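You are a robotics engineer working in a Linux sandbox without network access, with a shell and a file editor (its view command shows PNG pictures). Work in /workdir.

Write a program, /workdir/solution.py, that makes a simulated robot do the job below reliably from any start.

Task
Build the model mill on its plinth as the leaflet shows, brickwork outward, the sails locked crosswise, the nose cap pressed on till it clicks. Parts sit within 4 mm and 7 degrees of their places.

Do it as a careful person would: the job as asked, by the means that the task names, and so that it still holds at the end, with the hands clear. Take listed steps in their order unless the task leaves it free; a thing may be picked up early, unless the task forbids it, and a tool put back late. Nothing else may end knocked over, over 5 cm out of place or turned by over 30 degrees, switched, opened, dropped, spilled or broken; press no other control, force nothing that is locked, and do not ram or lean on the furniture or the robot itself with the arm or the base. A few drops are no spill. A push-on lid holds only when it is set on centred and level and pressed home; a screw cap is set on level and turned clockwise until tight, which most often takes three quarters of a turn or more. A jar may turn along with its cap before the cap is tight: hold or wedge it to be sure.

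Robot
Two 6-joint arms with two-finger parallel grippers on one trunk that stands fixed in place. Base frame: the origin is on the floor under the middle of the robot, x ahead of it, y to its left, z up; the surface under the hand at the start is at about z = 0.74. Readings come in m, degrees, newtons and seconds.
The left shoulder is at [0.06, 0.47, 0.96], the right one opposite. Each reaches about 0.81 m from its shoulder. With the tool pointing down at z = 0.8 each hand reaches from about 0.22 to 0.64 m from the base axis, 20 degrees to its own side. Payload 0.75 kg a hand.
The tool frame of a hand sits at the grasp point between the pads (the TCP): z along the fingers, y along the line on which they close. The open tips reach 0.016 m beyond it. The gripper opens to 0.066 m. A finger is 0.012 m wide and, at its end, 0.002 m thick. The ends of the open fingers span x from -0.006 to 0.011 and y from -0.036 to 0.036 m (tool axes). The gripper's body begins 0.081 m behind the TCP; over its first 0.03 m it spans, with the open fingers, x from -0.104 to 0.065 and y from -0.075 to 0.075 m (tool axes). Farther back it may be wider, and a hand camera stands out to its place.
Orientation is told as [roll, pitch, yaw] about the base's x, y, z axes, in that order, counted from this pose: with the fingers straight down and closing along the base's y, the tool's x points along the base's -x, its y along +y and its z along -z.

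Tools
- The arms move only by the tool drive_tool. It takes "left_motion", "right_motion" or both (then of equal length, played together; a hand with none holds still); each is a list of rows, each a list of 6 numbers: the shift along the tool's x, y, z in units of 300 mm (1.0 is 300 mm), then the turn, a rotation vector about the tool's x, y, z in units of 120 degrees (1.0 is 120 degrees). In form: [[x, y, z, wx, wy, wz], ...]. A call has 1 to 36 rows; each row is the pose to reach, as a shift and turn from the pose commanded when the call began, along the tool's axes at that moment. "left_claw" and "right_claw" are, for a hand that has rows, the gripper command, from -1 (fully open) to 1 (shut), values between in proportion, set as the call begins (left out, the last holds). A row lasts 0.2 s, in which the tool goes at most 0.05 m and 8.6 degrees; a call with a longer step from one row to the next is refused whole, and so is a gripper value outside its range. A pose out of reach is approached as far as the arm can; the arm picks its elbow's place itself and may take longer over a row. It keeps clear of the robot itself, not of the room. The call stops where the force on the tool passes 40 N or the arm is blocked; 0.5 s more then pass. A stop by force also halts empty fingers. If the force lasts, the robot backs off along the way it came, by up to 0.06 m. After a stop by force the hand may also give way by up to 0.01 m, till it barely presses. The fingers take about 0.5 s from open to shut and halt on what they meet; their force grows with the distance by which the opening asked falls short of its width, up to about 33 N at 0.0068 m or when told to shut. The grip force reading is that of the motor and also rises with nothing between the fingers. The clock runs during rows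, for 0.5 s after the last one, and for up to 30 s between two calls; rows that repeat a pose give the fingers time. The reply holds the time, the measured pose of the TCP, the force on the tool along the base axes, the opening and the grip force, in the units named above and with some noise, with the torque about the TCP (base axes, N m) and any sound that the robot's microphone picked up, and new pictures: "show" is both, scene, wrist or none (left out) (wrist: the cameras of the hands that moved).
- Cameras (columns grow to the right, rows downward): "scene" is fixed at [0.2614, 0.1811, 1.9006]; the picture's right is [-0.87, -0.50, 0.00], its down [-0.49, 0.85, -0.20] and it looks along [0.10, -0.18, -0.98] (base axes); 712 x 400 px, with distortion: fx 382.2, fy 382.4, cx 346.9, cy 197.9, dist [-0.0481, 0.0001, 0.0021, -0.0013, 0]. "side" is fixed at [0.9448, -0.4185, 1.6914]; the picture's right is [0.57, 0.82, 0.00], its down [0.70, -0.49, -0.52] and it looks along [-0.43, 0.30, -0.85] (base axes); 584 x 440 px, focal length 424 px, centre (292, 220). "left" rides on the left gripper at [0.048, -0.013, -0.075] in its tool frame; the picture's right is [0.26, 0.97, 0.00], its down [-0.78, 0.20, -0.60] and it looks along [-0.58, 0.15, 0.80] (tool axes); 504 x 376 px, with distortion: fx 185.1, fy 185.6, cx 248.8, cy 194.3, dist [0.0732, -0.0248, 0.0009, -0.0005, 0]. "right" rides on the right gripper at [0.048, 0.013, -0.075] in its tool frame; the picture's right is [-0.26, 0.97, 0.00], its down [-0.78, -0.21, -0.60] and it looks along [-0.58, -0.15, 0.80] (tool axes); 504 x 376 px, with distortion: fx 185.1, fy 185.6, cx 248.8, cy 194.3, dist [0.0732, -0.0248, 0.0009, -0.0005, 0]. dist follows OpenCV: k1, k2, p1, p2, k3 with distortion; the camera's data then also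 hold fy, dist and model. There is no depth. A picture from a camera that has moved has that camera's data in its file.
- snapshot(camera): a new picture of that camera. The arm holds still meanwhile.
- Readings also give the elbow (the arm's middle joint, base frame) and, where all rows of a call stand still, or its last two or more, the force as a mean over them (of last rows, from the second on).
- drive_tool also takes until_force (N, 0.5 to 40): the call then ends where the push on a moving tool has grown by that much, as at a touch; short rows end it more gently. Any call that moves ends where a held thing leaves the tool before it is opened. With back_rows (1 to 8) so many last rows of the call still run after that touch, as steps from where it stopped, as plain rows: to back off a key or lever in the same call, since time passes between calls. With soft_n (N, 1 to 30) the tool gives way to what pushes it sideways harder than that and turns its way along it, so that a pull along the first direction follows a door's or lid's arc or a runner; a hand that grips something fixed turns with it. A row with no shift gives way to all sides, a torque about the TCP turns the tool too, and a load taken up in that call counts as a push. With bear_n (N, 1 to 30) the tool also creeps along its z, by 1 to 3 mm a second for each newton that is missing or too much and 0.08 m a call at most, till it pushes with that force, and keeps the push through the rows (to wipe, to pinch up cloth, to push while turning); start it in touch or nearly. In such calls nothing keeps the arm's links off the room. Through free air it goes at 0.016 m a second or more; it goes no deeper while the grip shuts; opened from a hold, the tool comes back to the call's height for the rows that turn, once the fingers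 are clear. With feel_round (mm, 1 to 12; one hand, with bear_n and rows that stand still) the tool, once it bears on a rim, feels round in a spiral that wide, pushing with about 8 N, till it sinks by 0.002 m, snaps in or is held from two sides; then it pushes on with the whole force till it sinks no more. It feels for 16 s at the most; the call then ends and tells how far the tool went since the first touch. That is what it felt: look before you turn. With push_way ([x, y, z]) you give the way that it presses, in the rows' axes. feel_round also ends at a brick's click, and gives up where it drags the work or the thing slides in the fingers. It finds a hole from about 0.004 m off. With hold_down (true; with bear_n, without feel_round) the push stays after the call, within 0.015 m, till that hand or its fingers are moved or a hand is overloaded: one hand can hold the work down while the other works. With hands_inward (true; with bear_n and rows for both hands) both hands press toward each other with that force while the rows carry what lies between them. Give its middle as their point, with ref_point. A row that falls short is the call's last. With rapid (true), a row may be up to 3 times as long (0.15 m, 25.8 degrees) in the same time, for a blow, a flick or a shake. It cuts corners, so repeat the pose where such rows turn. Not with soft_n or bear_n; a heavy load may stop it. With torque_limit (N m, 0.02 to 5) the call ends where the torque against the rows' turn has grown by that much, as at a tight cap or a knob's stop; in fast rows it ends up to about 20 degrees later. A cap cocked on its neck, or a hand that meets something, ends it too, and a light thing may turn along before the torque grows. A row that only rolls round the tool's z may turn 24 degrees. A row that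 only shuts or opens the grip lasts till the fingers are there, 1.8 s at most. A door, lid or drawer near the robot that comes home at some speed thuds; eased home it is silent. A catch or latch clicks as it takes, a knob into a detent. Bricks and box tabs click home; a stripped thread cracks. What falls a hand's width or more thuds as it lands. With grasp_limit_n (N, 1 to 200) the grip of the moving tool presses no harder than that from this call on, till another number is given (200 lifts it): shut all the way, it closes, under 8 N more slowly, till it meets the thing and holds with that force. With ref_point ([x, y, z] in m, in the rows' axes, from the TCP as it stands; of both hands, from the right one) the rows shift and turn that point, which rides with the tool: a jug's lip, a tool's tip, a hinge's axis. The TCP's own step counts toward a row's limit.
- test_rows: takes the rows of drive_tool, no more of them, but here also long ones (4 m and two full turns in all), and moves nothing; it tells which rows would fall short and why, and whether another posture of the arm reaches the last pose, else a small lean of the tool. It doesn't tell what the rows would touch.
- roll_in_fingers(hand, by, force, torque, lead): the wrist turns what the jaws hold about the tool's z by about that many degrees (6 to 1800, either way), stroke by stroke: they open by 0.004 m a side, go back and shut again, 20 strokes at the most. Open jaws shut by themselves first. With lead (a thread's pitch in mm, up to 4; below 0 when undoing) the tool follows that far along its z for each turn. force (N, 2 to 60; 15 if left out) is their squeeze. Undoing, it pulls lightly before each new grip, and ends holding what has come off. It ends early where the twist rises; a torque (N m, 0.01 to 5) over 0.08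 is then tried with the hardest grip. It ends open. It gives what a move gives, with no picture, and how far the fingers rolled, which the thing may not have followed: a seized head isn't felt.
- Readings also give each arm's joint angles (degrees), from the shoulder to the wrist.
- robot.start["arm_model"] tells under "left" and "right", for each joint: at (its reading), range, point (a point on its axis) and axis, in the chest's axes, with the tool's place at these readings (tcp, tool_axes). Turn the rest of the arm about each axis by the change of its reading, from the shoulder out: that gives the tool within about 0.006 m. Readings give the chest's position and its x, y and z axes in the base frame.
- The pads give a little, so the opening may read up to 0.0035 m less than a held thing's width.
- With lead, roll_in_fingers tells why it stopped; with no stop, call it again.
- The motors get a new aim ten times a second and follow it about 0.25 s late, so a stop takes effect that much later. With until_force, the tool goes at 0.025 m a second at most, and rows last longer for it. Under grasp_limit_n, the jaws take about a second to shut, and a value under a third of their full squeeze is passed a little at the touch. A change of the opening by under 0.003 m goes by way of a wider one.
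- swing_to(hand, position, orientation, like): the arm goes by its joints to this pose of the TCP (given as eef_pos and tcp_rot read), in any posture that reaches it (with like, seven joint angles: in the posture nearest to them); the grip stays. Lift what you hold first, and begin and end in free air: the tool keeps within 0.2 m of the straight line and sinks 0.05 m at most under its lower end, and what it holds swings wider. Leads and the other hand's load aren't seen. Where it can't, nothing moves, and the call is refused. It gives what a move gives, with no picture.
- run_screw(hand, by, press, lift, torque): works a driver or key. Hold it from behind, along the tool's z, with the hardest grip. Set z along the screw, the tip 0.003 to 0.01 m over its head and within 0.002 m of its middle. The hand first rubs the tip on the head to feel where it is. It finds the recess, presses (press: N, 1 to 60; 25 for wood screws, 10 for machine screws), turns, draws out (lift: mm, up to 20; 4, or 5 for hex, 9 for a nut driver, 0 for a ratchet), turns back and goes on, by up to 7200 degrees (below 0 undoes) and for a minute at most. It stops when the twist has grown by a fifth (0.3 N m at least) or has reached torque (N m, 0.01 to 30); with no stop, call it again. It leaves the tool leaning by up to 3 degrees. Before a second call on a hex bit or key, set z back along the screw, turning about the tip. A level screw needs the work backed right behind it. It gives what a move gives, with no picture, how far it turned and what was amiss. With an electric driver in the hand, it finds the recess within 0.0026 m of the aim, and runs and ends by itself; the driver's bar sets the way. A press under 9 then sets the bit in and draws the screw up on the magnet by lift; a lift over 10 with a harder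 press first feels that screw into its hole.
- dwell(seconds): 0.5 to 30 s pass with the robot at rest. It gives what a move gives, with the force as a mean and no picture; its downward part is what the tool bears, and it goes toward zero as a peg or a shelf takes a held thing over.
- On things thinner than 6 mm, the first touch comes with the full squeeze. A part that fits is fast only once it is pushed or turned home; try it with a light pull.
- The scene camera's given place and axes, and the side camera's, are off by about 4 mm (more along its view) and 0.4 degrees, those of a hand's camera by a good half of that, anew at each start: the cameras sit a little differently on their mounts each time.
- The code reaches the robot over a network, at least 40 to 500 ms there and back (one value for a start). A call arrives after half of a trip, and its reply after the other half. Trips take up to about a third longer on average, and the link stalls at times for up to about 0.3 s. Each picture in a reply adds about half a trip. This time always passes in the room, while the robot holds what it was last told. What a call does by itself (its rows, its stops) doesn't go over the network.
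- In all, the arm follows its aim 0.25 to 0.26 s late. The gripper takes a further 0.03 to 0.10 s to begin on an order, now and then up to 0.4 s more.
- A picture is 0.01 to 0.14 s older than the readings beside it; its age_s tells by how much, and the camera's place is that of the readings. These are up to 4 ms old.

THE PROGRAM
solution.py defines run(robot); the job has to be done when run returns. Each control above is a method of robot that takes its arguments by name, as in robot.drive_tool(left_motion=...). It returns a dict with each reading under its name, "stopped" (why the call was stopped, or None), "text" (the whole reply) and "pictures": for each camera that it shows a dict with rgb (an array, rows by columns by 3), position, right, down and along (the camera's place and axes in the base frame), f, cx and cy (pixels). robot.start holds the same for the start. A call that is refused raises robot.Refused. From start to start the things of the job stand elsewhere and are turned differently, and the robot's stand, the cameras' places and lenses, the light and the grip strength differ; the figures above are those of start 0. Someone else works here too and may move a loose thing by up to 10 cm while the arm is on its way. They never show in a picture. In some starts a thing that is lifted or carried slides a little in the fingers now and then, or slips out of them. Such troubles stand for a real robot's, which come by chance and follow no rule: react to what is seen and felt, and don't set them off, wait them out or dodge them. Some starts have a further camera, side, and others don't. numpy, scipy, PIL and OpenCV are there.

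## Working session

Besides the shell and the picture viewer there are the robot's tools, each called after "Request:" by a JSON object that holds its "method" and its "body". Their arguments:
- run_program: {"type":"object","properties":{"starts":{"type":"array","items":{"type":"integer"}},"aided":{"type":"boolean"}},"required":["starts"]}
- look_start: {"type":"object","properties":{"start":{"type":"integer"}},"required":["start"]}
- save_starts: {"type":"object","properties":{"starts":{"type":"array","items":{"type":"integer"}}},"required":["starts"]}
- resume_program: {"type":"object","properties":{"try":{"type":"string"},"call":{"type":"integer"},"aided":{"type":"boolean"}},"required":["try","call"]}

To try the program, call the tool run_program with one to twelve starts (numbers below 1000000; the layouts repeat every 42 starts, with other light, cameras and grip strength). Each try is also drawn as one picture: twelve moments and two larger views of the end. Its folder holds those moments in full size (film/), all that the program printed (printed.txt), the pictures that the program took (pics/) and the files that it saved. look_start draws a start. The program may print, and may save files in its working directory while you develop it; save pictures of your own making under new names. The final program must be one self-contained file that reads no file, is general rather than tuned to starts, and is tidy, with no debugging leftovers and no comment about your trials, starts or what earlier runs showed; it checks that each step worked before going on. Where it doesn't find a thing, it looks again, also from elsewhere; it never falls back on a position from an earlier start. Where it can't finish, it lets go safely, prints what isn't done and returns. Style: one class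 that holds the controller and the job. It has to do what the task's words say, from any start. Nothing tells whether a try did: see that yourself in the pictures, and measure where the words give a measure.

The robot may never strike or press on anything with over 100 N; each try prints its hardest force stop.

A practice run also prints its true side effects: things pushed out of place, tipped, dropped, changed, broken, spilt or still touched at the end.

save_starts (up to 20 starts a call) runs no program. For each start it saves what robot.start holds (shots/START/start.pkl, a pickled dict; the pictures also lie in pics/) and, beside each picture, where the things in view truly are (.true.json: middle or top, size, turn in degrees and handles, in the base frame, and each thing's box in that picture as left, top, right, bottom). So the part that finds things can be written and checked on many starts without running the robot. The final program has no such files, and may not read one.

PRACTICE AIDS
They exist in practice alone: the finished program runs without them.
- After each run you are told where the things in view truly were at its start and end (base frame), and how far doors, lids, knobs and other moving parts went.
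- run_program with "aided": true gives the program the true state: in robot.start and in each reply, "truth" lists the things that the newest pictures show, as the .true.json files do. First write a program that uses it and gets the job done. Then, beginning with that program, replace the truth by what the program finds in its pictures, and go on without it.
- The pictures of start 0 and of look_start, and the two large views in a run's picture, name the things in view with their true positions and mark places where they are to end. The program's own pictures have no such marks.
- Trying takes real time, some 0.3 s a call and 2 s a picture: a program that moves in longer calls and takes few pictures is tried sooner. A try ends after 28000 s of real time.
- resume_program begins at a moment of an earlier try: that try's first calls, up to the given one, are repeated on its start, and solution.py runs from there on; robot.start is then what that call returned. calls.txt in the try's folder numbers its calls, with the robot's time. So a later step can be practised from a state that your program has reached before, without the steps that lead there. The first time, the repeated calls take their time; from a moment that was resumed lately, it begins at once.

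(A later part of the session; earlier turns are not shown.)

```bash
cd /workdir; cat src/f_motion.py src/h_plan.py
```

```text
    # ------------------------------------------------------------ moving

    @staticmethod
    def postures(arm, tools):
        """The joint readings at which the tool truly has these poses."""
        return joints_for(0, inverse(arm.base.value) @ tools @ nudged(np.eye(4), -arm.play.value)) - arm.error

    @staticmethod
    def arm_balls(arm, joints, gap, load=np.zeros((0, 4))):
        frames = [arm.base.value @ frame for frame in joint_frames(0, joints + arm.error)]
        joined = np.stack([frames[k][..., :3, 3] for k in (0, 2, 3)], -2)
        centres = LIMBS[:, :3] @ joined
        limbs = np.concatenate([centres, np.broadcast_to(LIMBS[:, 3:], centres.shape[:-1] + (1,))], -1)
        return np.concatenate([hand_at(frames[-1], gap, load), limbs], -2)

    @staticmethod
    def load_balls(arm):
        skin = carry(arm.load.value, arm.load.model.skin) if arm.load else np.zeros((0, 3))
        return np.c_[skin, np.full(len(skin), 2 * MM)]

    def clearance(self, balls, ignoring=(), enough=15 * MM, furniture=True):
        """For each set of balls, the room left to the things and the furniture."""
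        flat = balls.reshape(-1, 4)
        gaps = np.full(len(flat), enough)
        low, high = (flat[:, :3] - flat[:, 3:]).min(0), (flat[:, :3] + flat[:, 3:]).max(0)
        for model, frame in self.room * furniture + [(thing.model, self.where(thing)) for thing in self.things() if thing not in ignoring]:
            centre = carry(frame, model.centre)
            if np.linalg.norm(centre - np.clip(centre, low, high)) < model.radius + enough:
                gaps = np.minimum(gaps, gaps_to(model, frame, flat, enough))
        return gaps.reshape(balls.shape[:-1]).min(-1)

    def arm_clearance(self, arm, postures, enough=15 * MM):
        """The room that the arm has in these postures, with what it holds and with the other arm where it is."""
        other = self.other(arm)
        balls = self.arm_balls(arm, postures, arm.gap, self.load_balls(arm))
        return np.minimum(self.clearance(balls, [arm.load], enough), least_gap(balls, self.arm_balls(other, other.joints, other.gap)))

    def send(self, arm, aims, **options):
        """Plays commanded poses as rows; gives the last reply."""
        poses = [arm.commanded]
        for aim in aims:
            start, (distance, angle) = poses[-1], apart(poses[-1], aim)
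            count = int(max(distance / 0.048, angle / (8.3 * DEG))) + 1
            poses += [nudged(start, twist_between(start, aim) * (k + 1) / count) for k in range(count)]
        poses = poses[1:]
        while poses:
            rows = [twist_between(arm.commanded, aim) / spread(300, 120) for aim in poses[:36]]
            rows = list(itertools.takewhile(lambda row: np.abs(row).max() < 1, rows))
            reply = self.robot.drive_tool(**{f"{arm.name}_motion": np.array(rows).tolist()}, **options)
            arm.commanded, poses = poses[len(rows) - 1], poses[len(rows):]
            self.note(reply)
            if reply["stopped"]:
                arm.commanded, arm.lost_aim = arm.reading, True
            self.check_hold(arm)
            if reply["stopped"]:
                raise Trouble(f"the {arm.name} arm was stopped: {reply['stopped']}")
        return reply

    def check_hold(self, arm):
        thing = arm.load
        if thing and arm.gap < EMPTY_GAP:
            self.hand_to(thing, None)
            thing.known = False
            raise Trouble(f"the {thing.name} left the {arm.name} hand")

    @staticmethod
    def aim_for(arm, posture, way=0, force=np.zeros(3)):
        """The pose to command for a posture: it makes up for the droop, leads each joint by its friction
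        the way it is to turn, and adds what presses the tool with the given force."""
        frames = joint_frames(arm.shoulder, posture)
        torques = weight_torques(frames)
        friction = np.array([0.25, 0.22 + 0.077 * abs(torques[1]), 0.48, 0.15, 0.15, 0.3]) * DEG
        pressing = GIVE * (force @ frames[-1][:3, :3] @ tool_rates(frames)[:3])
        aim = posture - DROOP * torques + friction * way + pressing + arm.bias
        return joint_frames(arm.shoulder, np.minimum(aim, FARTHEST_AIM))[-1]

    def follow(self, arm, postures, forces=np.zeros(3)):
        """Goes through the postures, pushing with the given forces, and comes to rest in the last."""
        if not np.isfinite(postures).all():
            raise Trouble(f"the {arm.name} arm does not reach that far")
        ways = np.clip(np.diff(postures, axis=0, prepend=[arm.joints]) / (0.04 * DEG), -1, 1)
        aims = [self.aim_for(arm, *row) for row in zip(postures, ways, np.broadcast_to(forces, (len(ways), 3)))]
        return self.send(arm, aims + [aims[-1], self.aim_for(arm, postures[-1])])

    def glide(self, arm, goal, step=15 * MM):
        """Moves the tool in a straight line."""
        (distance, angle), twist = apart(arm.tool, goal), twist_between(arm.tool, goal)
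        count = int(max(distance / step, angle / (5 * DEG))) + 1
        return self.follow(arm, self.postures(arm, np.array([nudged(arm.tool, twist * (k + 1) / count) for k in range(count)])))

    def settle(self, arm, goal, within, lenient=np.zeros(3)):
        """Brings the tool to a pose through free air, learning by how much each joint misses its aim.
        A miss counts less along the lenient direction."""
        for _ in range(4):
            miss = carry(goal, PINCH) - carry(arm.tool, PINCH)
            if np.linalg.norm(miss - 0.7 * lenient * (miss @ lenient)) < within and apart(arm.tool, goal)[1] < within / 0.05:
                break
            self.glide(arm, goal)
            arm.bias = np.clip(arm.bias + 0.2 * (self.postures(arm, goal) - arm.joints), -DEG, DEG)

    def regain_aim(self, arm):
        """Rows count from the commanded pose, which a stop leaves unsure; a swing to the spot sets it anew."""
        aim = self.aim_for(arm, arm.joints)
        turn = Rotation.from_matrix(aim[:3, :3] @ POINTING_DOWN).as_euler("xyz", degrees=True)
        try:
            self.note(self.robot.swing_to(hand=arm.name, position=aim[:3, 3].tolist(), orientation=turn.tolist()))
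            arm.commanded, arm.lost_aim = aim, False
        except self.robot.Refused:
            arm.lost_aim = True

    def set_gap(self, arm, gap):
        if gap < WIDEST or arm.gap < WIDEST - MM:
            self.send(arm, [arm.commanded], **{f"{arm.name}_claw": float(np.clip(1 - 2 * gap / WIDEST, -1, 1))})

    @staticmethod
    def path_through(corners, step, turn):
        """Postures along straight lines between postures, so close that the tool shifts and turns by no more than given."""
        path = []
        for start, end in zip(corners, corners[1:]):
            tools = joint_frames(0, np.linspace(start, end, 5))[-1]
            count = int(4 * np.max([np.divide(apart(a, b), (step, turn)) for a, b in zip(tools, tools[1:])])) + 1
            path += list(np.linspace(start, end, max(count, int(np.abs(end - start).max() / (2 * turn)) + 1) + 1)[1:])

    def detours(self, arm, paths):
        """Ways to prolong one of the paths: raising the arm, drawing the hand back, then whatever chance offers."""
        def raised(posture, degrees):
            return posture - np.eye(6)[1] * degrees * DEG

        def drawn(posture, shift):
            return joints_for(0, joint_frames(0, posture)[-1] @ pose(shift))

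        yield from ((paths[0], raised(paths[0][0], degrees)) for degrees in (4, 12))
        yield paths[0], drawn(paths[0][0], -Z * 45 * MM)
        yield paths[-1], raised(paths[-1][-1], 15)
        while True:
            path = paths[self.random.integers(len(paths))]
            yield path, np.r_[arm.home[:3], path[-1][3:]]
            yield path, drawn(path[-1], self.random.normal(-15 * Z, 30) * MM)
            yield path, raised(path[-1], 5) + self.random.normal(0, [6, 6, 12, 12, 15, 25]) * DEG

    def route(self, arm, goal):
        """Corners of a free path to a posture, or None; near its ends it may be as close to things as they are."""
        ends = np.array([arm.joints, goal])
        places, rooms = joint_frames(0, ends)[-1][:, :3, 3], self.arm_clearance(arm, ends)
        rooms = np.minimum(rooms - 2 * MM, 0.55 * rooms)

        def is_free(*corners):
            path = self.path_through(corners, 8 * MM, 4 * DEG)
            ramps = rooms + 0.15 * np.linalg.norm(joint_frames(0, path)[-1][:, None, :3, 3] - places, axis=2)
            return (self.arm_clearance(arm, path) > np.minimum(ramps.min(1), 12 * MM)).all()

        if is_free(*ends):
            return list(ends)
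        trees = [[[end]] for end in ends]
        growths = [self.detours(arm, tree) for tree in trees]
        for side in (0, 1) * 80:
            path, via = next(growths[side])
            via = np.clip(via, LOWEST, HIGHEST)
            if np.isfinite(via).all() and is_free(path[-1], via):
                trees[side].append(path + [via])
                for mate in trees[1 - side][-3:]:
                    if is_free(via, mate[-1]):
                        return (path + [via] + mate[::-1])[::1 - 2 * side]
        return None

    def travel(self, arm, goal, may_ask=True):
        """Goes to a posture on a free path; the other arm may be asked to make way."""
        other = self.other(arm)
        if not np.isfinite(goal).all():
            raise Trouble(f"the {arm.name} arm does not reach that far")
        room = least_gap(self.arm_balls(arm, goal, arm.gap), self.arm_balls(other, other.joints, other.gap))
        corners = room > 0 and self.route(arm, goal)
        if not corners and may_ask and not other.load:
            self.go_home(other)
            corners = self.route(arm, goal)
        if not corners:
            raise Trouble(f"the {arm.name} arm has no free way")
        self.take_route(arm, corners)

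    def take_route(self, arm, corners):
        path = np.vstack([arm.joints, self.path_through(corners, 28 * MM if arm.load else 38 * MM, 7 * DEG)])
        self.follow(arm, np.vstack([path[:2].mean(0), path[1:-1], 0.3 * path[-2] + 0.7 * path[-1], path[-1]]))
        arm.bias = arm.bias * 0.6
        if arm.load:
            self.unsettle(arm.load, spread(0.6, 1.5))
        if arm.lost_aim and self.arm_clearance(arm, arm.joints) > 10 * MM:
            self.regain_aim(arm)

    def go_home(self, arm):
        if np.abs(arm.joints - arm.home)[:3].max() > 5 * DEG:
            self.travel(arm, np.r_[arm.home[:5], np.clip(arm.joints[5], -1.5, 1.5)], may_ask=False)

    def face(self, arm, point, distances, dislike, clear_of=None):
        """Points the hand's camera at a point; `dislike` prices the directions from there to the camera."""
        slopes, bearings, rolls, distances = (grid.ravel()[:, None] for grid in np.meshgrid(
            np.arange(5, 90, 16) * DEG, np.arange(0, 360, 20) * DEG, np.arange(0, 360, 45) * DEG, distances))
        level = np.cos(bearings) * X + np.sin(bearings) * Y
        back, across = np.cos(slopes) * level + np.sin(slopes) * Z, np.cross(Z, level)
        tools = frames_of(point + back * distances, across * np.cos(rolls) + np.cross(back, across) * np.sin(rolls), -back)
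        tools = shifted(tools, tools[:, :3, 0] * (0.25 * distances - 25 * MM))
        postures, eyes = self.postures(arm, tools), (tools @ arm.camera.value)[:, :3, 3]
        costs = posture_cost(postures) + np.abs(postures - arm.joints) @ EFFORT + dislike(unit(eyes - point)) + 15 * distances[:, 0]
        order = np.argsort(costs)[:np.isfinite(costs).sum()]
        for batch in np.array_split(order, len(order) // 60 + 1)[:12] if len(order) else ():
            fine = self.arm_clearance(arm, postures[batch]) > 12 * MM
            if clear_of is not None:
                fine &= least_gap(self.arm_balls(arm, postures[batch], arm.gap), clear_of) > 20 * MM
            for k in batch[fine][:8]:
                near = [point + unit(eyes[k] - point) * 25 * MM]
                hidden = any(hides(thing.model, thing.value, eyes[k], np.array(near))[0] for thing in self.things() if not thing.holder)
                corners = not hidden and self.route(arm, postures[k])
                if corners:
                    self.take_route(arm, corners)
                    return True
        return False
    # ------------------------------------------------------------ planning

    def step_named(self, name):
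        return next(step for step in self.steps if step.name == name)

    def seat(self, step):
        """Where the step's part belongs; the light sail goes crosswise to the dark one, however that has turned."""
        base = self.where(self.built[step.base]) if step.base in self.built else self.seat(self.step_named(step.base))
        seat = base @ step.seat
        if step.name == "light sail" and "dark sail" in self.built:
            return frames_of(seat[:3, 3], -self.built["dark sail"].value[:3, 0], seat[:3, 2])
        return seat

    def way_out(self, thing):
        """The shift that frees a part from where it lies, or from a seat in which it sits amiss."""
        for step in self.steps:
            if step.model is thing.model and step.base in self.built:
                x, y, z = carry(inverse(self.seat(step)), self.middle(thing)) - thing.model.centre
                if np.hypot(x, y) < 6 * MM and -5 * MM < z < thing.model.entry:
                    return self.seat(step)[:3, 2] * (thing.model.entry + HOVER - z)
        return Z * LIFT

    def reach_costs(self, arm, thing, tools, widths, way):
        """The cost of having the hand on the thing at these poses, with room to back off and to shift the given way."""
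        postures = self.postures(arm, np.array([tools, tools @ pose(-Z * STANDOFF), shifted(tools, way / 2), shifted(tools, way)]))
        costs = posture_cost(postures).max(0) + 0.4 * (1 + tools[..., 2, 2]) + 0.2 * np.abs(postures[0, ..., 3])
        fine = np.isfinite(costs) & (np.ptp(postures, axis=0).max(-1) < 50 * DEG)
        costs[~fine] = np.inf
        costs += self.failures * self.random.random(costs.shape)
        if fine.any():
            balls = self.arm_balls(arm, postures[:, fine], opening(np.broadcast_to(widths, fine.shape)[fine]))
            costs[fine] += crowding(self.clearance(balls[..., None, :], [thing], 24 * MM), balls).max(0)
        return costs

    def seating_costs(self, arm, step, thing, tools, widths):
        seat = self.seat(step)
        return self.reach_costs(arm, thing, seat @ thing.model.likenesses[:, None] @ tools, widths, seat[:3, 2] * (thing.model.entry + HOVER))

    def costs_to_go(self, step, thing, changes, parking=False):
        """For each arm and grasp, the cost of seating the thing with at most so many changes of grasp."""
        model, grasps = thing.model, grasps_of(thing.model)
        costs = np.array([self.seating_costs(arm, step, thing, grasps.tools, grasps.widths).min(0) for arm in self.arms])
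        costs += grasps.costs
        if changes and grasps.passing is None:
            grasps.passing = np.array([passing_costs(model, *grasp).min(0) for grasp in zip(grasps.tools, grasps.widths)])
            grasps.down, grasps.up = (next(laying_costs(model, grasps.tools, grasps.widths, down)) for down in (True, False))
        for _ in range(changes):
            by_laying = (grasps.down.min(1) + (grasps.up.min(1) + costs.min(0)).min(1, keepdims=True)).min(0)
            costs = np.minimum(np.minimum(costs, by_laying), (grasps.passing + costs[::-1, None]).min(2))
        return np.array([by_laying] * 2) if parking else costs

    def cheapest_pick(self, things, to_go):
        """The best way to take up one of the like things: cost, thing, arm and grasp (tool's pose, width, slant)."""
        likenesses, grasps = things[0].model.likenesses, grasps_of(things[0].model)
        best = np.inf, None, None, None
        for (how, extras), thing, (arm, more) in itertools.product(zip(MAKESHIFTS, grasps.extras), things, zip(self.arms, to_go)):
            costs = extras + grasps.costs + more
            worth = costs < best[0]
            if worth.any():
                tools, widths = makeshift(likenesses[:, None] @ grasps.tools, grasps.widths, *how)[:, worth], grasps.widths[worth]
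                costs = costs[worth] + self.reach_costs(arm, thing, self.where(thing) @ tools, widths, self.way_out(thing))
                index = np.unravel_index(costs.argmin(), costs.shape)
                if costs[index] < best[0]:
                    best = costs[index], thing, arm, (tools[index], widths[index[1]], how[0])
        return best

    def choose_pick(self, step, things, parking=False):
        best = (np.inf,) if parking else self.cheapest_pick(things, self.costs_to_go(step, things[0], 0))
        if best[0] > PASSING + 2:
            best = self.cheapest_pick(things, self.costs_to_go(step, things[0], 3, parking))
        if best[1] is None:
            raise Trouble(f"no grasp was found for the {step.name}")
        self.plan_cost = best[0], 0  # DEV
        return best[1:]

    @contextlib.contextmanager
    def with_mill_before(self, step, without=()):
        """Plans as if the mill stood as it will when the step's turn comes, and the given things were gone."""
        room, gone = self.room, [thing for thing in without if thing.known]
        self.room = room + [(earlier.model, self.seat(earlier)) for earlier in self.steps[:self.steps.index(step)]]
        for thing in gone:
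            thing.known = False
        try:
            yield
        finally:
            self.room = room
            for thing in gone:
                thing.known = True

    def gets_hemmed_in(self, step, thing):
        """Whether the growing mill will make it hard to take the thing from where it lies."""
        earlier = self.parts[:self.steps.index(step)]
        with self.with_mill_before(step, earlier):
            later = self.cheapest_pick([thing], (0, 0))[0]
        with self.with_mill_before(self.steps[0], earlier):
            return later > 6 and later > self.cheapest_pick([thing], (0, 0))[0] + 4

    def free_spots(self, thing):
        """Places on the mat with room for the thing, the nearer ones first."""
        reach = MAT_HALF - thing.model.radius - 15 * MM
        spots = carry(self.mat.value, level_grid(*zip(-reach, reach), 15 * MM).reshape(-1, 3))
        patch = level_grid(*[span(2 * thing.model.radius + 20 * MM)] * 2, 8 * MM).reshape(-1, 3) + Z * 6 * MM
        patch = patch[np.linalg.norm(patch, axis=1) < thing.model.radius + 12 * MM]
        spots = spots[self.clearance(np.insert(spots[:, None] + patch, 3, 0, 2), [thing]) > 5 * MM]
        chosen = []
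        for spot in spots[np.argsort(np.linalg.norm(spots[:, :2] - [0.3, 0], axis=1))]:
            if all(np.linalg.norm(spot - other) > 50 * MM for other in chosen):
                chosen.append(spot)
        return np.reshape(chosen[:20], (-1, 3))

    def cheapest_change(self, thing, costs, leaving, taking, way):
        """The best of the poses at which one grasp leaves the thing and one of those priced in `costs` takes it:
        cost, pose, and the new grasp."""
        giver, grasps, best = thing.holder, grasps_of(thing.model), (np.inf, None, None)
        giving = self.reach_costs(giver, thing, leaving @ inverse(thing.value), giver.width, way)
        leaving, taking, giving = leaving[giving < 6], taking[giving < 6], giving[giving < 6]
        for index in zip(*np.unravel_index(np.argsort(costs, None)[:30 * bool(len(giving))], costs.shape)):
            if costs[index] + giving.min() + 1.5 < best[0]:
                tool, width = thing.model.likenesses[index[1]] @ grasps.tools[index[2]], grasps.widths[index[2]]
                both = costs[index] + giving + self.reach_costs(self.arms[index[0]], thing, taking @ tool, width, way)
                if both.min() < best[0]:
                    best = both.min(), leaving[both.argmin()], (tool, width, 0)
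        return best

    def choose_change(self, step, thing, parking=False):
        """How to get a better grasp on a held thing: the cost, its pose for the change, and the other hand's
        grasp on it there, or None if it is to be laid down."""
        model, grasps, giver = thing.model, grasps_of(thing.model), thing.holder
        held, to_go = inverse(thing.value), self.costs_to_go(step, thing, 2)[:, None]
        passing, best = passing_costs(model, held, giver.width) + to_go, (np.inf, None, None)
        passing[self.arms.index(giver)] = np.inf
        if np.isfinite(passing.min()) and not parking:
            frames = centred_at(model, carry(self.mat.value, MEETING_PLACES), Rotation.random(400, 0).as_matrix())
            best = self.cheapest_change(thing, passing, frames, frames, 0 * Z)
        downs, ups = laying_costs(model, held[None], giver.width, True)
        laying = [down.min() + up + grasps.costs + to_go for down, up in zip(downs, grasps.up)]
        for k in np.argsort([costs.min() for costs in laying]):
            if laying[k].min() < best[0]:
                likeness, spots, rest = downs[k].argmin(), self.free_spots(thing), model.rests[k]
                flat, tilted = (rest @ tilt @ model.likenesses[likeness, :3, :3]
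                                for tilt in (np.eye(3), turn_onto(ups[k, likeness, 0], rest[2])))
                hand = (hand_at(shifted(held, -model.centre), opening(giver.width)) @ np.r_[tilted[2], -1]).min()
                low, high = (-((model.corners - model.centre) @ turn[2]).min() for turn in (flat, tilted))
                high = np.clip(MM - hand, high, high + LET_FALL + 2 * MM)
                leaving = centred_at(model, spots + Z * high, spins(24)[:, :3, :3] @ tilted)
                taking = centred_at(model, spots + Z * (low + 2 * MM), spins(24)[:, :3, :3] @ flat)
                cost, frame, _ = self.cheapest_change(thing, laying[k], leaving, taking, Z * LIFT)
                best = min(best, (cost, frame, None), key=lambda choice: choice[0])
        return best
```

```bash
cd /workdir; cat src/b_models.py src/e_estimate.py
```

```text
# ---------------------------------------------------------------- the kit (millimetres; a part goes in along its -z)

QUARTERS = (0, 90, 180, 270)
TABLE_HEIGHT, MAT_THICKNESS = 0.740, 0.011
MAT_HALF = np.array([0.170, 0.420])
PLINTH_ON_MAT = place(10, 0, 16)
TABLE_AREA = (-0.205, 0.33), (-0.57, 0.59)
SURVEY = (-150, 70), (150, 80), (180, 270), (170, 450), (0, 460), (20, 220), (-160, 200), (-160, 330), (-160, 460)
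SURROUNDINGS = [box((-220, 900), 1500, (-100, -11)), box((-1000, 900), (640, 900), (-100, 900))]
ROBOT_STAND = [box((-400, 150), 1400, (0, 850))]

# Ranges of log brightness, log red over green and log yellow over blue, relative to the mat.
COLOURS = {
    "green": ((-0.9, 0.5), (-0.65, -0.25), (0.10, 0.35)),
    "brown": ((-1.2, 0.2), (0.24, 0.45), (0.30, 0.62)),
    "black": ((-1.8, -0.45), (-0.03, 0.12), (-0.02, 0.15)),
    "white": ((-0.25, 1.2), (0.03, 0.11), (0.07, 0.19)),
    "red": ((-1.1, 0.5), (0.55, 1.30), (0.28, 0.72)),
    "beech": ((-0.7, 0.9), (0.11, 0.23), (0.24, 0.50)),
    "blue": ((-0.9, 0.4), (-0.50, -0.10), (-0.90, -0.30)),
    "yellow": ((-0.8, 0.5), (0.12, 0.32), (0.60, 1.50)),
    "orange": ((-0.9, 0.4), (0.38, 0.70), (0.55, 1.20)),
    "brick": ((-0.7, 0.3), (0.30, 0.80), (0.30, 0.75)),
}


def spins(count):
    return np.array([place(yaw=360 * k / count) for k in range(count)])


def fixture(solids, marks=(), colours=(), pitch=4.0, patches=()):
    return Record(**vars(shape(solids, marks, pitch)), colours=colours, patches=patches)


def part(solids, marks, colours, likenesses, gates, grips, patches=()):
    """Likenesses are the turns that leave the part looking the same.
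    A grip is (point between the fingertips, line of closing, width, cost)."""
    model = fixture(solids, marks, colours, 1.5, patches)
    return Record(**vars(model), likenesses=likenesses, gates=gates, entry=gates[0].height, grips=grips, grasps=None,
                  rests=resting_turns(model, likenesses))


def gate(height, level=0, lean=(0, 0)):
    """A height over its seat at which a part has to be lined up, the level on the part that enters there,
    and by how much the part is leant along its x and y, so that one corner enters first."""
    return Record(height=height * MM, level=level * MM, lean=np.array(lean) * DEG)


def peg(low, high):
    return np.vstack([box(24, 24, (low, high - 3)), box(21.8, 21.8, (low + 1, high))])


def mat_model():
    holders = [moved(box(51.8, 17.8, (0, 11.8)), -105, 170 + 50 * k, -30) for k in range(4)]
    holders += [moved(box(51.8, 16, (0, 8.8)), -95, -250 - 45 * k) for k in range(4)]
    holders += [moved(box(27.8, 42, (0, 12)), 135, 65), moved(box(17.8, 33.8, (0, 11)), 135, -40)]
    holders += [moved(box(20, 31.8, (0, 12)), -105, 385)]
    holders += [moved(box(29, 7.7, (0, 11.5)), 30, y) for y in (-255, -355)]
    pins = [moved(turned((5, 0), (5, 7), sides=6), x, y) for x, y in ((120, -305), (-124, 49))]
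    stops = [moved(box((75.7, 85.3), 97, (0, 8)), 10, yaw=yaw) for yaw in QUARTERS]
    label = (-161, -147), 110
    return fixture([box(339.5, 839.5, (-11, 0)), box(*label, (-1, -0.5)), *holders, *pins, *stops], [(rectangle(*label, 2, 0.3), Z)])


def leaflet_model():
    lean = rotation(-Y * 60 * DEG).T
    cells = [rectangle((low, low + 85), 404, 2, 0.3) for low in (12, 97, 182)]
    return fixture([box((0, 297), 420, (-4, 0)) @ lean], [(cell @ lean, Z @ lean) for cell in cells])


def plinth_model():
    posts = [moved(box((36.3, 43), (36.3, 43), (0, 47)), yaw=yaw) for yaw in QUARTERS]
    marks = [(moved(rectangle((35.8, 42.2), 40.7, 2, 0), yaw=yaw), Z) for yaw in QUARTERS]
    marks += [(rectangle((-64.3, -52.6), 20.7, 2, 0), Z), (rectangle((-74.7, -64.4), 30, 2, 0.2), Z)]
    return fixture([box(149.8, 149.8, (-15.8, 0)), *posts], marks, ("green", "black"), 1.5)


def wall_model(width, heights, colours):
    grips = [((x, 0, z), Y, 6, abs(x) / 25 + abs(z - 35) / 25) for x in (0, -21, 21) for z in (41, 20)]
    grips += [((x, 0, 24.7), Z, 49.4, 1) for x in (-28, 28)]
    patches = [(rectangle(52, (16, 42), 1, -3), -Y, ("brick",)), (rectangle(52, (16, 42), 1, 3), Y, ("beech",)),
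               (rectangle(9, (21, 32), 1, -3), -Y, colours)]
    return part([box(71, 6, (0, 49.4)), box(40, 6, (-11.6, 0))], [(rectangle(width, heights, 1, -3), -Y)],
                ("beech", "brick"), spins(1), [gate(47, 0, (4, 0)), gate(12, -12, (1.3, 3))], grips, patches)


def railing_model():
    bars = [box(108, 4, (0, 3.5)), box(108, 4, (18.7, 23)), box(40, 4, (-9, 0))]
    posts = [moved(box(5, 4, (3.5, 18.7)), 12.87 * k) for k in range(-4, 5)]
    grips = [((12.87 * k, 0, 17), Y, 4, k / 3) for k in range(4)] + [((32, 0, 11.5), Z, 23, 1)]
    return part(bars + posts, [], ("white",), spins(2), [gate(9, -9, (3, 3))], grips)


def step_model():
    grips = [((5, 0, 7), Y, 32, 0), ((6, 0, 11), X, 16, 0.8), ((0, 0, 3.5), X, 28, 0.5), ((-6, 0, 3.5), Y, 32, 0.8)]
    solids = [box(28, 31.8, (0, 7)), box((-2, 14), 31.8, (7, 14)), np.vstack([box(11, 20, (-9, 0)), box(8.5, 17.5, (-11, -1))])]
    return part(solids, [], ("white",), spins(1), [gate(11, -11, (3, 2))], grips)


def deck_model():
    slots = [(moved(rectangle((56.9, 61.3), 40.9, 2, 0), yaw=yaw), Z) for yaw in QUARTERS]
    solids = [box(132, 132, (-7.8, 0)), peg(0, 18.1), box(70, 70, (-15.9, -7.8))]
    return part(solids, slots, ("brown",), spins(4), [gate(8)], [((0, 0, 7.5), Y, 24, 0), ((50, 0, -3.9), Z, 8, 2)])


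def storey_model(width, colour):
    window = rectangle(6.4, (13.5, 23.9), 0, 0)
    window[:, 0] = width / 2 - window[:, 2] * 3 / 37 + 0.3
    marks = [(moved(window, yaw=yaw), moved(X, yaw=yaw)) for yaw in QUARTERS]
    grips = [((0, 0, 44), Y, 24, 0), ((0, 0, 24), Y, width - 4, 1.5), ((0, 0, 24), unit(X + Y), width - 4, 1.5)]
    solids = [turned((width - 0.2, 0), (width - 6, 36.9), sides=8), peg(36.9, 55)]
    return part(solids, marks, (colour,), spins(4), [gate(18)], grips)


def head_model():
    shaft = turned((5.9, -27.9), (5.9, -81), (4, -83))[:, [2, 0, 1]] + Z * 22
    solids = [box((-27.9, 25.9), 39.8, (0, 31.9)), box((25.9, 69.8), 11.8, (12.1, 22.9)), shaft]
    marks = [(rectangle(24.7, 10.7, 2, 31.9), Z), (rectangle((43.6, 64.2), 4.7, 2, 22.9), Z)]
    grips = [((x, 0, 17), Y, 40, abs(x) / 30) for x in (0, -15, 14)] + [((38, 0, 17.5), Y, 12, 1.5), ((-20, 0, 16), Z, 32, 1)]
    return part(solids, marks, ("beech", "white"), spins(1), [gate(18)], grips)


def roof_model():
    solids = [prism(mirrored([(22.9, 0), (22.9, 9.4), (14.8, 21.1), (0, 27.9)]), 0, 53.9), box(24, 10, (-11.2, 0))]
    grips = [((0, 0, 14), X, 54, 0.3), ((0, 12, 15), X, 54, 0.9), ((0, 0, 5), Y, 46, 0.3), ((16, 0, 5), Y, 46, 0.9)]
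    return part(solids, [], ("blue",), spins(2), [gate(11.5, -11.5, (2, 2))], grips)


def fantail_model():
    blade = prism(mirrored([(12, 0), (18.4, 12), (18.4, 25.7), (7.7, 36.6)]), 1, 3.9)
    grips = [((0, 0, 24), Y, 4, 0), ((4, 0, 30), Y, 4, 0.4), ((10, 0, 17), Y, 4, 0.5), ((16.6, 0, 24.2), Y, 4, 2.5),
             ((0, 0, 20), X, 37, 0.5)]
    return part([blade, box(20, 3.9, (-10.4, 0))], [], ("yellow",), spins(2), [gate(10.5, -10.5, (2, 2))], grips)


def sail_model(hub_side, colour, gates):
    arm = np.vstack([box((8.4, 22.4), 15.9, 9.9), rectangle(5, 3.8, 0, 88)])
    cloth = box((27.5, 86.6), (2, 27), 2)
    solids = [arm, moved(arm, yaw=180), cloth, moved(cloth, yaw=180), box(16.8, 15.9, sorted((0, 5 * hub_side))),
              turned((15.6, 5 * hub_side), (15.6, 16.8 * hub_side))]
    marks = [(circle(6.8, 16.8 * hub_side), Z * hub_side), (circle(6.8, 0), -Z * hub_side)]
    grips = [((16, 0, 0), Y, 16, 0.2), ((0, 0, 5 * hub_side), Y, 16, 0), ((17, 0, 0), Z, 10, 1), ((38, 10.2, 0), Y, 34, 2)]
    bar, canvas = np.outer([-40, -28, -16, 16, 28, 40], X), np.outer([-70, -60, -45, 45, 60, 70], X + Y / 4)
    patches = [(points, side, paint) for points, paint in ((bar, (colour,)), (canvas, ("white", "beech"))) for side in (Z, -Z)]
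    return part(solids, marks, (colour, "white", "beech", "brown"), spins(2), gates, grips, patches)


def ring_model():
    marks = [(circle(6.7, 11), Z), (circle(6.7, 0), -Z)]
    likenesses = np.vstack([spins(16), spins(16) @ pose(Z * 11 * MM, X * np.pi)])
    return part([turned((15.4, 0), (15.4, 11))], marks, ("orange",), likenesses, [gate(55)], [((0, 0, 5.5), Y, 16, 0)])


def cap_model():
    solid = turned((17.4, 0), (17.4, 15.2), (13.2, 17), (6.3, 19))
    return part([solid], [(circle(6.5, 0), -Z)], ("red",), spins(16), [gate(10)], [((0, 0, 8.5), Y, 18, 0)])


def kit():
    """The parts in the leaflet's order: name, model, what it sits on, its seat there, and its holders on the mat."""
    window_wall, railing = wall_model(20.4, (15, 37), ("black", "white")), railing_model()
    wall_holders = [place(-105, 170 + 50 * k, 12.4, yaw) for k in range(4) for yaw in (-30, 150)]
    railing_holders = [place(-95, -250 - 45 * k, 9.7) for k in range(4)]

    def on_shaft(x, yaw=0):
        return pose(np.array([x, 0, 22]) * MM, -Y * 90 * DEG) @ place(yaw=yaw)

    return [
        *[(f"{side} window wall", window_wall, "plinth", place(yaw=yaw) @ place(y=-39), wall_holders)
          for side, yaw in (("back", 90), ("right", 0))],
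        ("door wall", wall_model(21, (9.3, 42.2), ("blue",)), "plinth", place(-39, yaw=-90), wall_holders),
        ("left window wall", window_wall, "plinth", place(y=39, yaw=180), wall_holders),
        ("doorstep", step_model(), "plinth", place(-58), [place(-105, 385, 12, yaw) for yaw in (0, 180)]),
        ("deck", deck_model(), "plinth", place(z=57.4), []),
        *[(f"{side} railing", railing, "deck", place(yaw=yaw) @ place(y=-59.1), railing_holders)
          for side, yaw in (("back", 90), ("left", 180), ("right", 0), ("front", 270))],
        ("wide storey", storey_model(58, "black"), "deck", place(), []),
        ("medium storey", storey_model(52, "white"), "wide storey", place(z=37), []),
        ("narrow storey", storey_model(46, "red"), "medium storey", place(z=37), []),
        ("head", head_model(), "narrow storey", place(z=37), []),
        ("fantail", fantail_model(), "head", place(53.9, 0, 23), [place(135, -40, 11.5, 90)]),
        ("roof", roof_model(), "head", place(z=32), [place(135, 65, 12.3, 90)]),
        ("ring", ring_model(), "head", on_shaft(-28), []),
        ("dark sail", sail_model(-1, "brown", [gate(44)]), "head", on_shaft(-56, -45), []),
        ("light sail", sail_model(1, "beech", [gate(27), gate(11.5)]), "head", on_shaft(-56, 45), [place(30, -305, 16.1, 90)]),
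        ("nose cap", cap_model(), "head", on_shaft(-73), []),
    ]
# ---------------------------------------------------------------- the controller and the job

SURE, DOUBTFUL = 0.5, 0.3  # shares of a thing's edges that a picture has to bear out
HOVER = 15 * MM  # how far before its first gate a part is brought
SLACKS = spread(0.05, 0.05), spread(2, 5), spread(6, 15)  # how far a thing may have strayed since it was last seen
SLIDING = np.array([1, 0.15, 1, 0.2, 1, 0.2])  # how freely a held thing shifts along, and turns about, the tool's axes
THREADED = np.array([0.1, 0.1, 1, 0.3, 0.3, 1])  # the same for a thing on the shaft, in its own axes


class Trouble(Exception):
    """A step did not work."""


class MillBuilder:
    """Keeps one joint estimate of the arms, cameras and parts, and builds the mill step by step."""

    def __init__(self, robot):
        self.robot = robot
        self.random = np.random.default_rng(0)
        self.unknowns, self.covariance = [], np.zeros((0, 0))
        self.fingers = [fixture(*finger_outline(side)) for side in (1, -1)]
        self.cameras = [self.new_camera(name, camera_pose(picture), spread(8, 0.5))
                        for name, picture in robot.start["pictures"].items() if name not in ("left", "right")]
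        self.arms = [self.new_arm("left", 1), self.new_arm("right", -1)]
        self.steps = [Record(name=name, model=model, base=base, seat=seat, holders=holders)
                      for name, model, base, seat, holders in kit()]
        self.mat, self.plinth = self.new_thing("mat", mat_model()), self.new_thing("plinth", plinth_model())
        self.leaflet, self.jaws = self.new_thing("leaflet", leaflet_model()), self.new_thing("jaws", jaws_model())
        self.parts = [self.new_thing(step.name, step.model, step.holders) for step in self.steps]
        for step, thing in zip(self.steps, self.parts):
            thing.moves_left = 3 * (step.base != "plinth" and len(step.holders) < 4)
        self.built = {"plinth": self.plinth}
        self.room, self.failures = [], 0
        self.note(robot.start)

    # ------------------------------------------------------------ the estimate

    def unknown(self, value, deviations, **more):
        """Adds six numbers to the estimate: a vector, or the twist of a pose."""
        count = len(self.covariance)
        self.covariance = np.pad(self.covariance, (0, 6))
        self.covariance[count:, count:] = np.diag(np.square(deviations))
        self.unknowns.append(Record(value=value, rows=slice(count, count + 6), **more))
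        return self.unknowns[-1]

    def new_camera(self, name, frame, deviations, holder=None):
        return self.unknown(frame, deviations, name=name, holder=holder, mat_colour=np.array([84.0, 90.0, 92.0]))

    def new_thing(self, name, model, holders=()):
        return self.unknown(np.eye(4), spread(0, 0), name=name, model=model, holders=holders, holder=None,
                            known=False, doubts=0, false_spots=[], base=None, freedom=1)

    def new_arm(self, name, side):
        shoulder = np.array([0.06, 0.47 * side, 0.96])
        arm = Record(name=name, side=side, shoulder=shoulder, joints=np.zeros(6), bias=np.zeros(6), load=None, width=0.0, lost_aim=True, way_back=None,
                   commanded=self.read_pose(name, self.robot.start), home=np.array([-25 * side, -27, 122, 0, 75, 0]) * DEG,
                   base=self.unknown(pose(shoulder), spread(np.array([10, 10, 6]), 0.6)),
                   offsets=self.unknown(np.zeros(6), np.array([0.7, 0.6, 0.8, 2, 1.5, 3.5]) * DEG),
                   flex=self.unknown(np.zeros(6), np.array([0, 0.1, 0.15, 0.5, 0.5, 0]) * DEG),
                   play=self.unknown(np.zeros(6), PLAY))
        arm.lens = inverse(arm.commanded) @ camera_pose(self.robot.start["pictures"][name])
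        arm.camera = self.new_camera(name, arm.lens, spread(np.array([1.4, 1.4, 2.8]), 0.3), arm)
        return arm

    @staticmethod
    def read_pose(name, reply):
        turn = Rotation.from_euler("xyz", reply[f"{name}_tcp_rot"], degrees=True).as_matrix()
        return pose(reply[f"{name}_eef_pos"], turn @ POINTING_DOWN)

    def note(self, reply):
        for arm in self.arms:
            arm.gap = reply[f"{arm.name}_finger_gap"]
            self.note_pose(arm, self.read_pose(arm.name, reply))

    def note_pose(self, arm, reading):
        """Takes a new reading; the play in the joints changes the more, the farther they have turned."""
        joints = joints_for(arm.shoulder, reading)
        keep = 0.98 * np.exp(-np.abs(joints - arm.joints).max() / (10 * DEG))
        arm.reading, arm.joints, arm.torques = reading, joints, weight_torques(joint_frames(arm.shoulder, joints))
        arm.play.value = arm.play.value * keep
        self.covariance[arm.play.rows] *= keep
        self.covariance[:, arm.play.rows] *= keep
        self.loosen(arm.play, PLAY * np.sqrt(1 - keep ** 2))
        self.loosen(arm.offsets, np.array([0.02, 0.02, 0.03, 0.06, 0.06, 0.08]) * DEG * (1 - keep))
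        self.loosen(arm.base, spread(0.2, 0.01) * (1 - keep))
        self.update_tool(arm)

    def update_tool(self, arm):
        arm.error = arm.offsets.value + arm.flex.value * arm.torques
        frames = joint_frames(0, arm.joints + arm.error)
        arm.tool = nudged(arm.base.value @ frames[-1], arm.play.value)
        arm.rates = np.zeros((6, len(self.covariance)))
        arm.rates[:, arm.offsets.rows] = tool_rates(frames)
        arm.rates[:, arm.flex.rows] = tool_rates(frames) * arm.torques
        arm.rates[:, arm.base.rows] = adjoint(inverse(frames[-1]))
        arm.rates[:, arm.play.rows] = np.eye(6)

    @staticmethod
    def where(item):
        return item.holder.tool @ item.value if item.holder else item.value

    def middle(self, thing):
        return carry(self.where(thing), thing.model.centre)

    def rates(self, item):
        """The item's twist in the room for a change of each estimated number."""
        rates = adjoint(inverse(item.value)) @ item.holder.rates if item.holder else np.zeros((6, len(self.covariance)))
        rates[:, item.rows] += np.eye(6)
        return rates

    def loosen(self, item, deviations):
        """Admits that the item may have changed by so much."""
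        self.covariance[item.rows, item.rows] += np.diag(np.square(deviations))

    @staticmethod
    def straying(thing, slack):
        """Six twists by which a thing may have strayed about its middle, or slid in the fingers."""
        if thing.holder:
            return adjoint(inverse(thing.value) @ pose(PINCH)) * slack * SLIDING
        return adjoint(pose(thing.model.centre)) * slack * thing.freedom

    def sway(self, items, frame, twists):
        """Admits that the items may have moved as one, by twists in the axes of the frame."""
        factor = np.zeros((len(self.covariance), 6))
        for item in items:
            factor[item.rows] = adjoint(inverse(item.value) @ frame) @ twists
        self.covariance += factor @ factor.T

    def with_riders(self, thing):
        return [thing] + [rider for part in self.parts if part.base is thing for rider in self.with_riders(part)]

    def unsettle(self, thing, slack):
        self.sway(self.with_riders(thing), thing.value, self.straying(thing, slack))

    def unsettle_mat(self, millimetres):
        """The mat anchors the estimate, so if it was dragged, it is the robot and the cameras that moved."""
        twists = np.diag(spread(X + Y, 0.15 * Z)) * millimetres
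        self.sway([arm.base for arm in self.arms] + self.cameras, self.mat.value, twists)

    def redefine(self, thing, value, rates):
        thing.value = value
        self.covariance[thing.rows] = rates @ self.covariance
        self.covariance[:, thing.rows] = self.covariance @ rates.T

    def put(self, thing, frame, deviations):
        """Starts the estimate of a thing afresh."""
        thing.holder, thing.known, thing.doubts, thing.freedom = None, True, 0, 1
        self.redefine(thing, frame, 0 * self.rates(thing))
        self.unsettle(thing, deviations)

    def hand_to(self, thing, arm):
        """From now on the thing goes with that hand, or with none."""
        frame, rates = self.where(thing), self.rates(thing)
        if arm:
            frame = inverse(arm.tool) @ frame
            rates -= adjoint(inverse(frame)) @ arm.rates
            arm.load = thing
        if thing.holder:
            thing.holder.load = None
        thing.holder = arm
        self.redefine(thing, frame, rates)

    def things(self):
        return [thing for thing in (self.plinth, self.mat, self.leaflet, *self.parts) if thing.known]

    def other(self, arm):
        return self.arms[arm is self.arms[0]]

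    # ------------------------------------------------------------ looking

    def snapshot(self, camera):
        picture = self.robot.snapshot(camera=camera.name)["pictures"][camera.name]
        if camera.holder:
            self.note_pose(camera.holder, camera_pose(picture) @ inverse(camera.holder.lens))
        view = view_of(picture, camera.mat_colour)
        view.camera, view.pose, view.scores = camera, self.where(camera), {}
        view.reading = camera.holder and camera.holder.reading
        back = inverse(view.pose)
        view.fingers = [(finger, back @ arm.tool @ pose(Y * side * arm.gap / 2))
                        for arm in self.arms for finger, side in zip(self.fingers, (1, -1))]
        balls = np.vstack([self.arm_balls(arm, arm.joints, arm.gap) for arm in self.arms if arm is not camera.holder])
        view.arms = np.c_[carry(back, balls[:, :3]), balls[:, 3] - 4 * MM][balls[:, 3] > 30 * MM]
        if self.mat.known:
            spots = carry(back @ self.mat.value, np.c_[self.random.uniform(-MAT_HALF, MAT_HALF, (300, 2)), np.zeros(300)])
            spots = spots[in_sight(view, spots, self.blockers(view, self.mat))]
            if len(spots) > 40:
                view.mat_colour = camera.mat_colour = np.median(look_up(view, view.rgb, project(view, spots)), 0)
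        return view

    def blockers(self, view, but):
        back = inverse(view.pose)
        return [(thing.model, back @ self.where(thing)) for thing in self.things() if thing is not but]

    def sight(self, view, frame, thing):
        """The view, the pose in its camera's axes, and the things that may stand in the way."""
        frame, blockers = inverse(view.pose) @ frame, self.blockers(view, thing)
        centre = carry(frame, thing.model.centre)
        others = np.array([carry(at, other.centre) for other, at in blockers]).reshape(-1, 3)
        aside = np.linalg.norm(others - np.outer(np.clip(others @ centre / (centre @ centre), 0, 1), centre), axis=1)
        return view, frame, [pair for pair, gap in zip(blockers, aside) if gap < pair[0].radius + 1.3 * thing.model.radius]

    def track(self, view, thing, slacks=SLACKS[:1], needed=SURE):
        """Corrects the estimate by what the picture shows of one thing, if it bears the thing out."""
        sight = self.sight(view, self.where(thing), thing)
        rates = self.rates(thing) - adjoint(inverse(sight[1])) @ self.rates(view.camera)
        sizes, eye = thing.model.high - thing.model.low, unit(inverse(sight[1])[:3, 3] - thing.model.centre)
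        edge_on = sizes.min() < 0.15 * sizes.max() and abs(eye[sizes.argmin()]) < 0.3
        best = None
        for slack in slacks:
            strays = self.straying(thing, slack)
            expected = rates @ self.covariance @ rates.T + strays @ strays.T
            fit = align(thing.model, [sight], expected, self.random)
            if not best or fit.score > best.score + 0.1:
                best = Record(**vars(fit), slack=slack, expected=expected)
            if best.score > SURE + 0.25 * (not edge_on) or best.length < 50:
                break
        if best.score > needed:
            self.unsettle(thing, best.slack * (thing is not self.mat))
            prior = np.linalg.inv(best.expected)
            gain = self.covariance @ rates.T @ prior
            change = gain @ twist_between(np.eye(4), best.move)
            self.covariance -= gain @ (best.expected - np.linalg.inv(prior + best.information)) @ gain.T
            self.covariance = (self.covariance + self.covariance.T) / 2
            for item in self.unknowns:
                item.value = (nudged if item.value.ndim == 2 else np.add)(item.value, change[item.rows])
            for arm in self.arms:
                self.update_tool(arm)
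            view.pose = self.where(view.camera)
        return best

    def look(self, camera, *focus):
        return self.study(self.snapshot(camera), *focus)

    def study(self, view, *focus, most=6):
        """Tracks the things in focus, and the largest of the others."""
        def prominence(thing):
            corners = carry(inverse(view.pose) @ self.where(thing), thing.model.skin)
            return thing.model.radius * view.focal[0] * np.mean(in_picture(view, project(view, corners)) / np.linalg.norm(corners, axis=1))

        sizes = {thing: prominence(thing) for thing in self.things() if thing not in (self.leaflet, *focus) and not thing.holder}
        others = sorted((thing for thing in sizes if sizes[thing] > 3), key=lambda thing: -sizes[thing] * (1 + 9 * (thing is self.plinth)))[:most]
        for thing in others + list(focus):
            fit = self.track(view, thing, SLACKS if thing in focus else SLACKS[:1])
            if fit.score > SURE:
                thing.doubts = 0
            elif fit.score < DOUBTFUL and fit.length > 50:
                thing.doubts += 1
            if fit.length > 30:
                view.scores[thing] = fit.score
        return view

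    def study_again(self, views, *focus):
        """Goes over earlier pictures with what has become known since."""
        for view in views:
            arm = view.camera.holder
            if arm:
                reading = arm.reading
                self.note_pose(arm, view.reading)
            view.pose = self.where(view.camera)
            self.study(view, *focus, most=0 if focus else 9)
            if arm:
                self.note_pose(arm, reading)

    def calibrate_camera(self, arm):
        """Finds how the camera sits on the hand from the open fingers in its picture."""
        view = self.snapshot(arm.camera)
        view.fingers = []
        self.put(self.jaws, np.eye(4), spread(0, 0))
        self.jaws.holder = arm
        self.unsettle(self.jaws, spread(0.15, 0.5) / SLIDING)
        return self.track(view, self.jaws, needed=DOUBTFUL).score > DOUBTFUL
```

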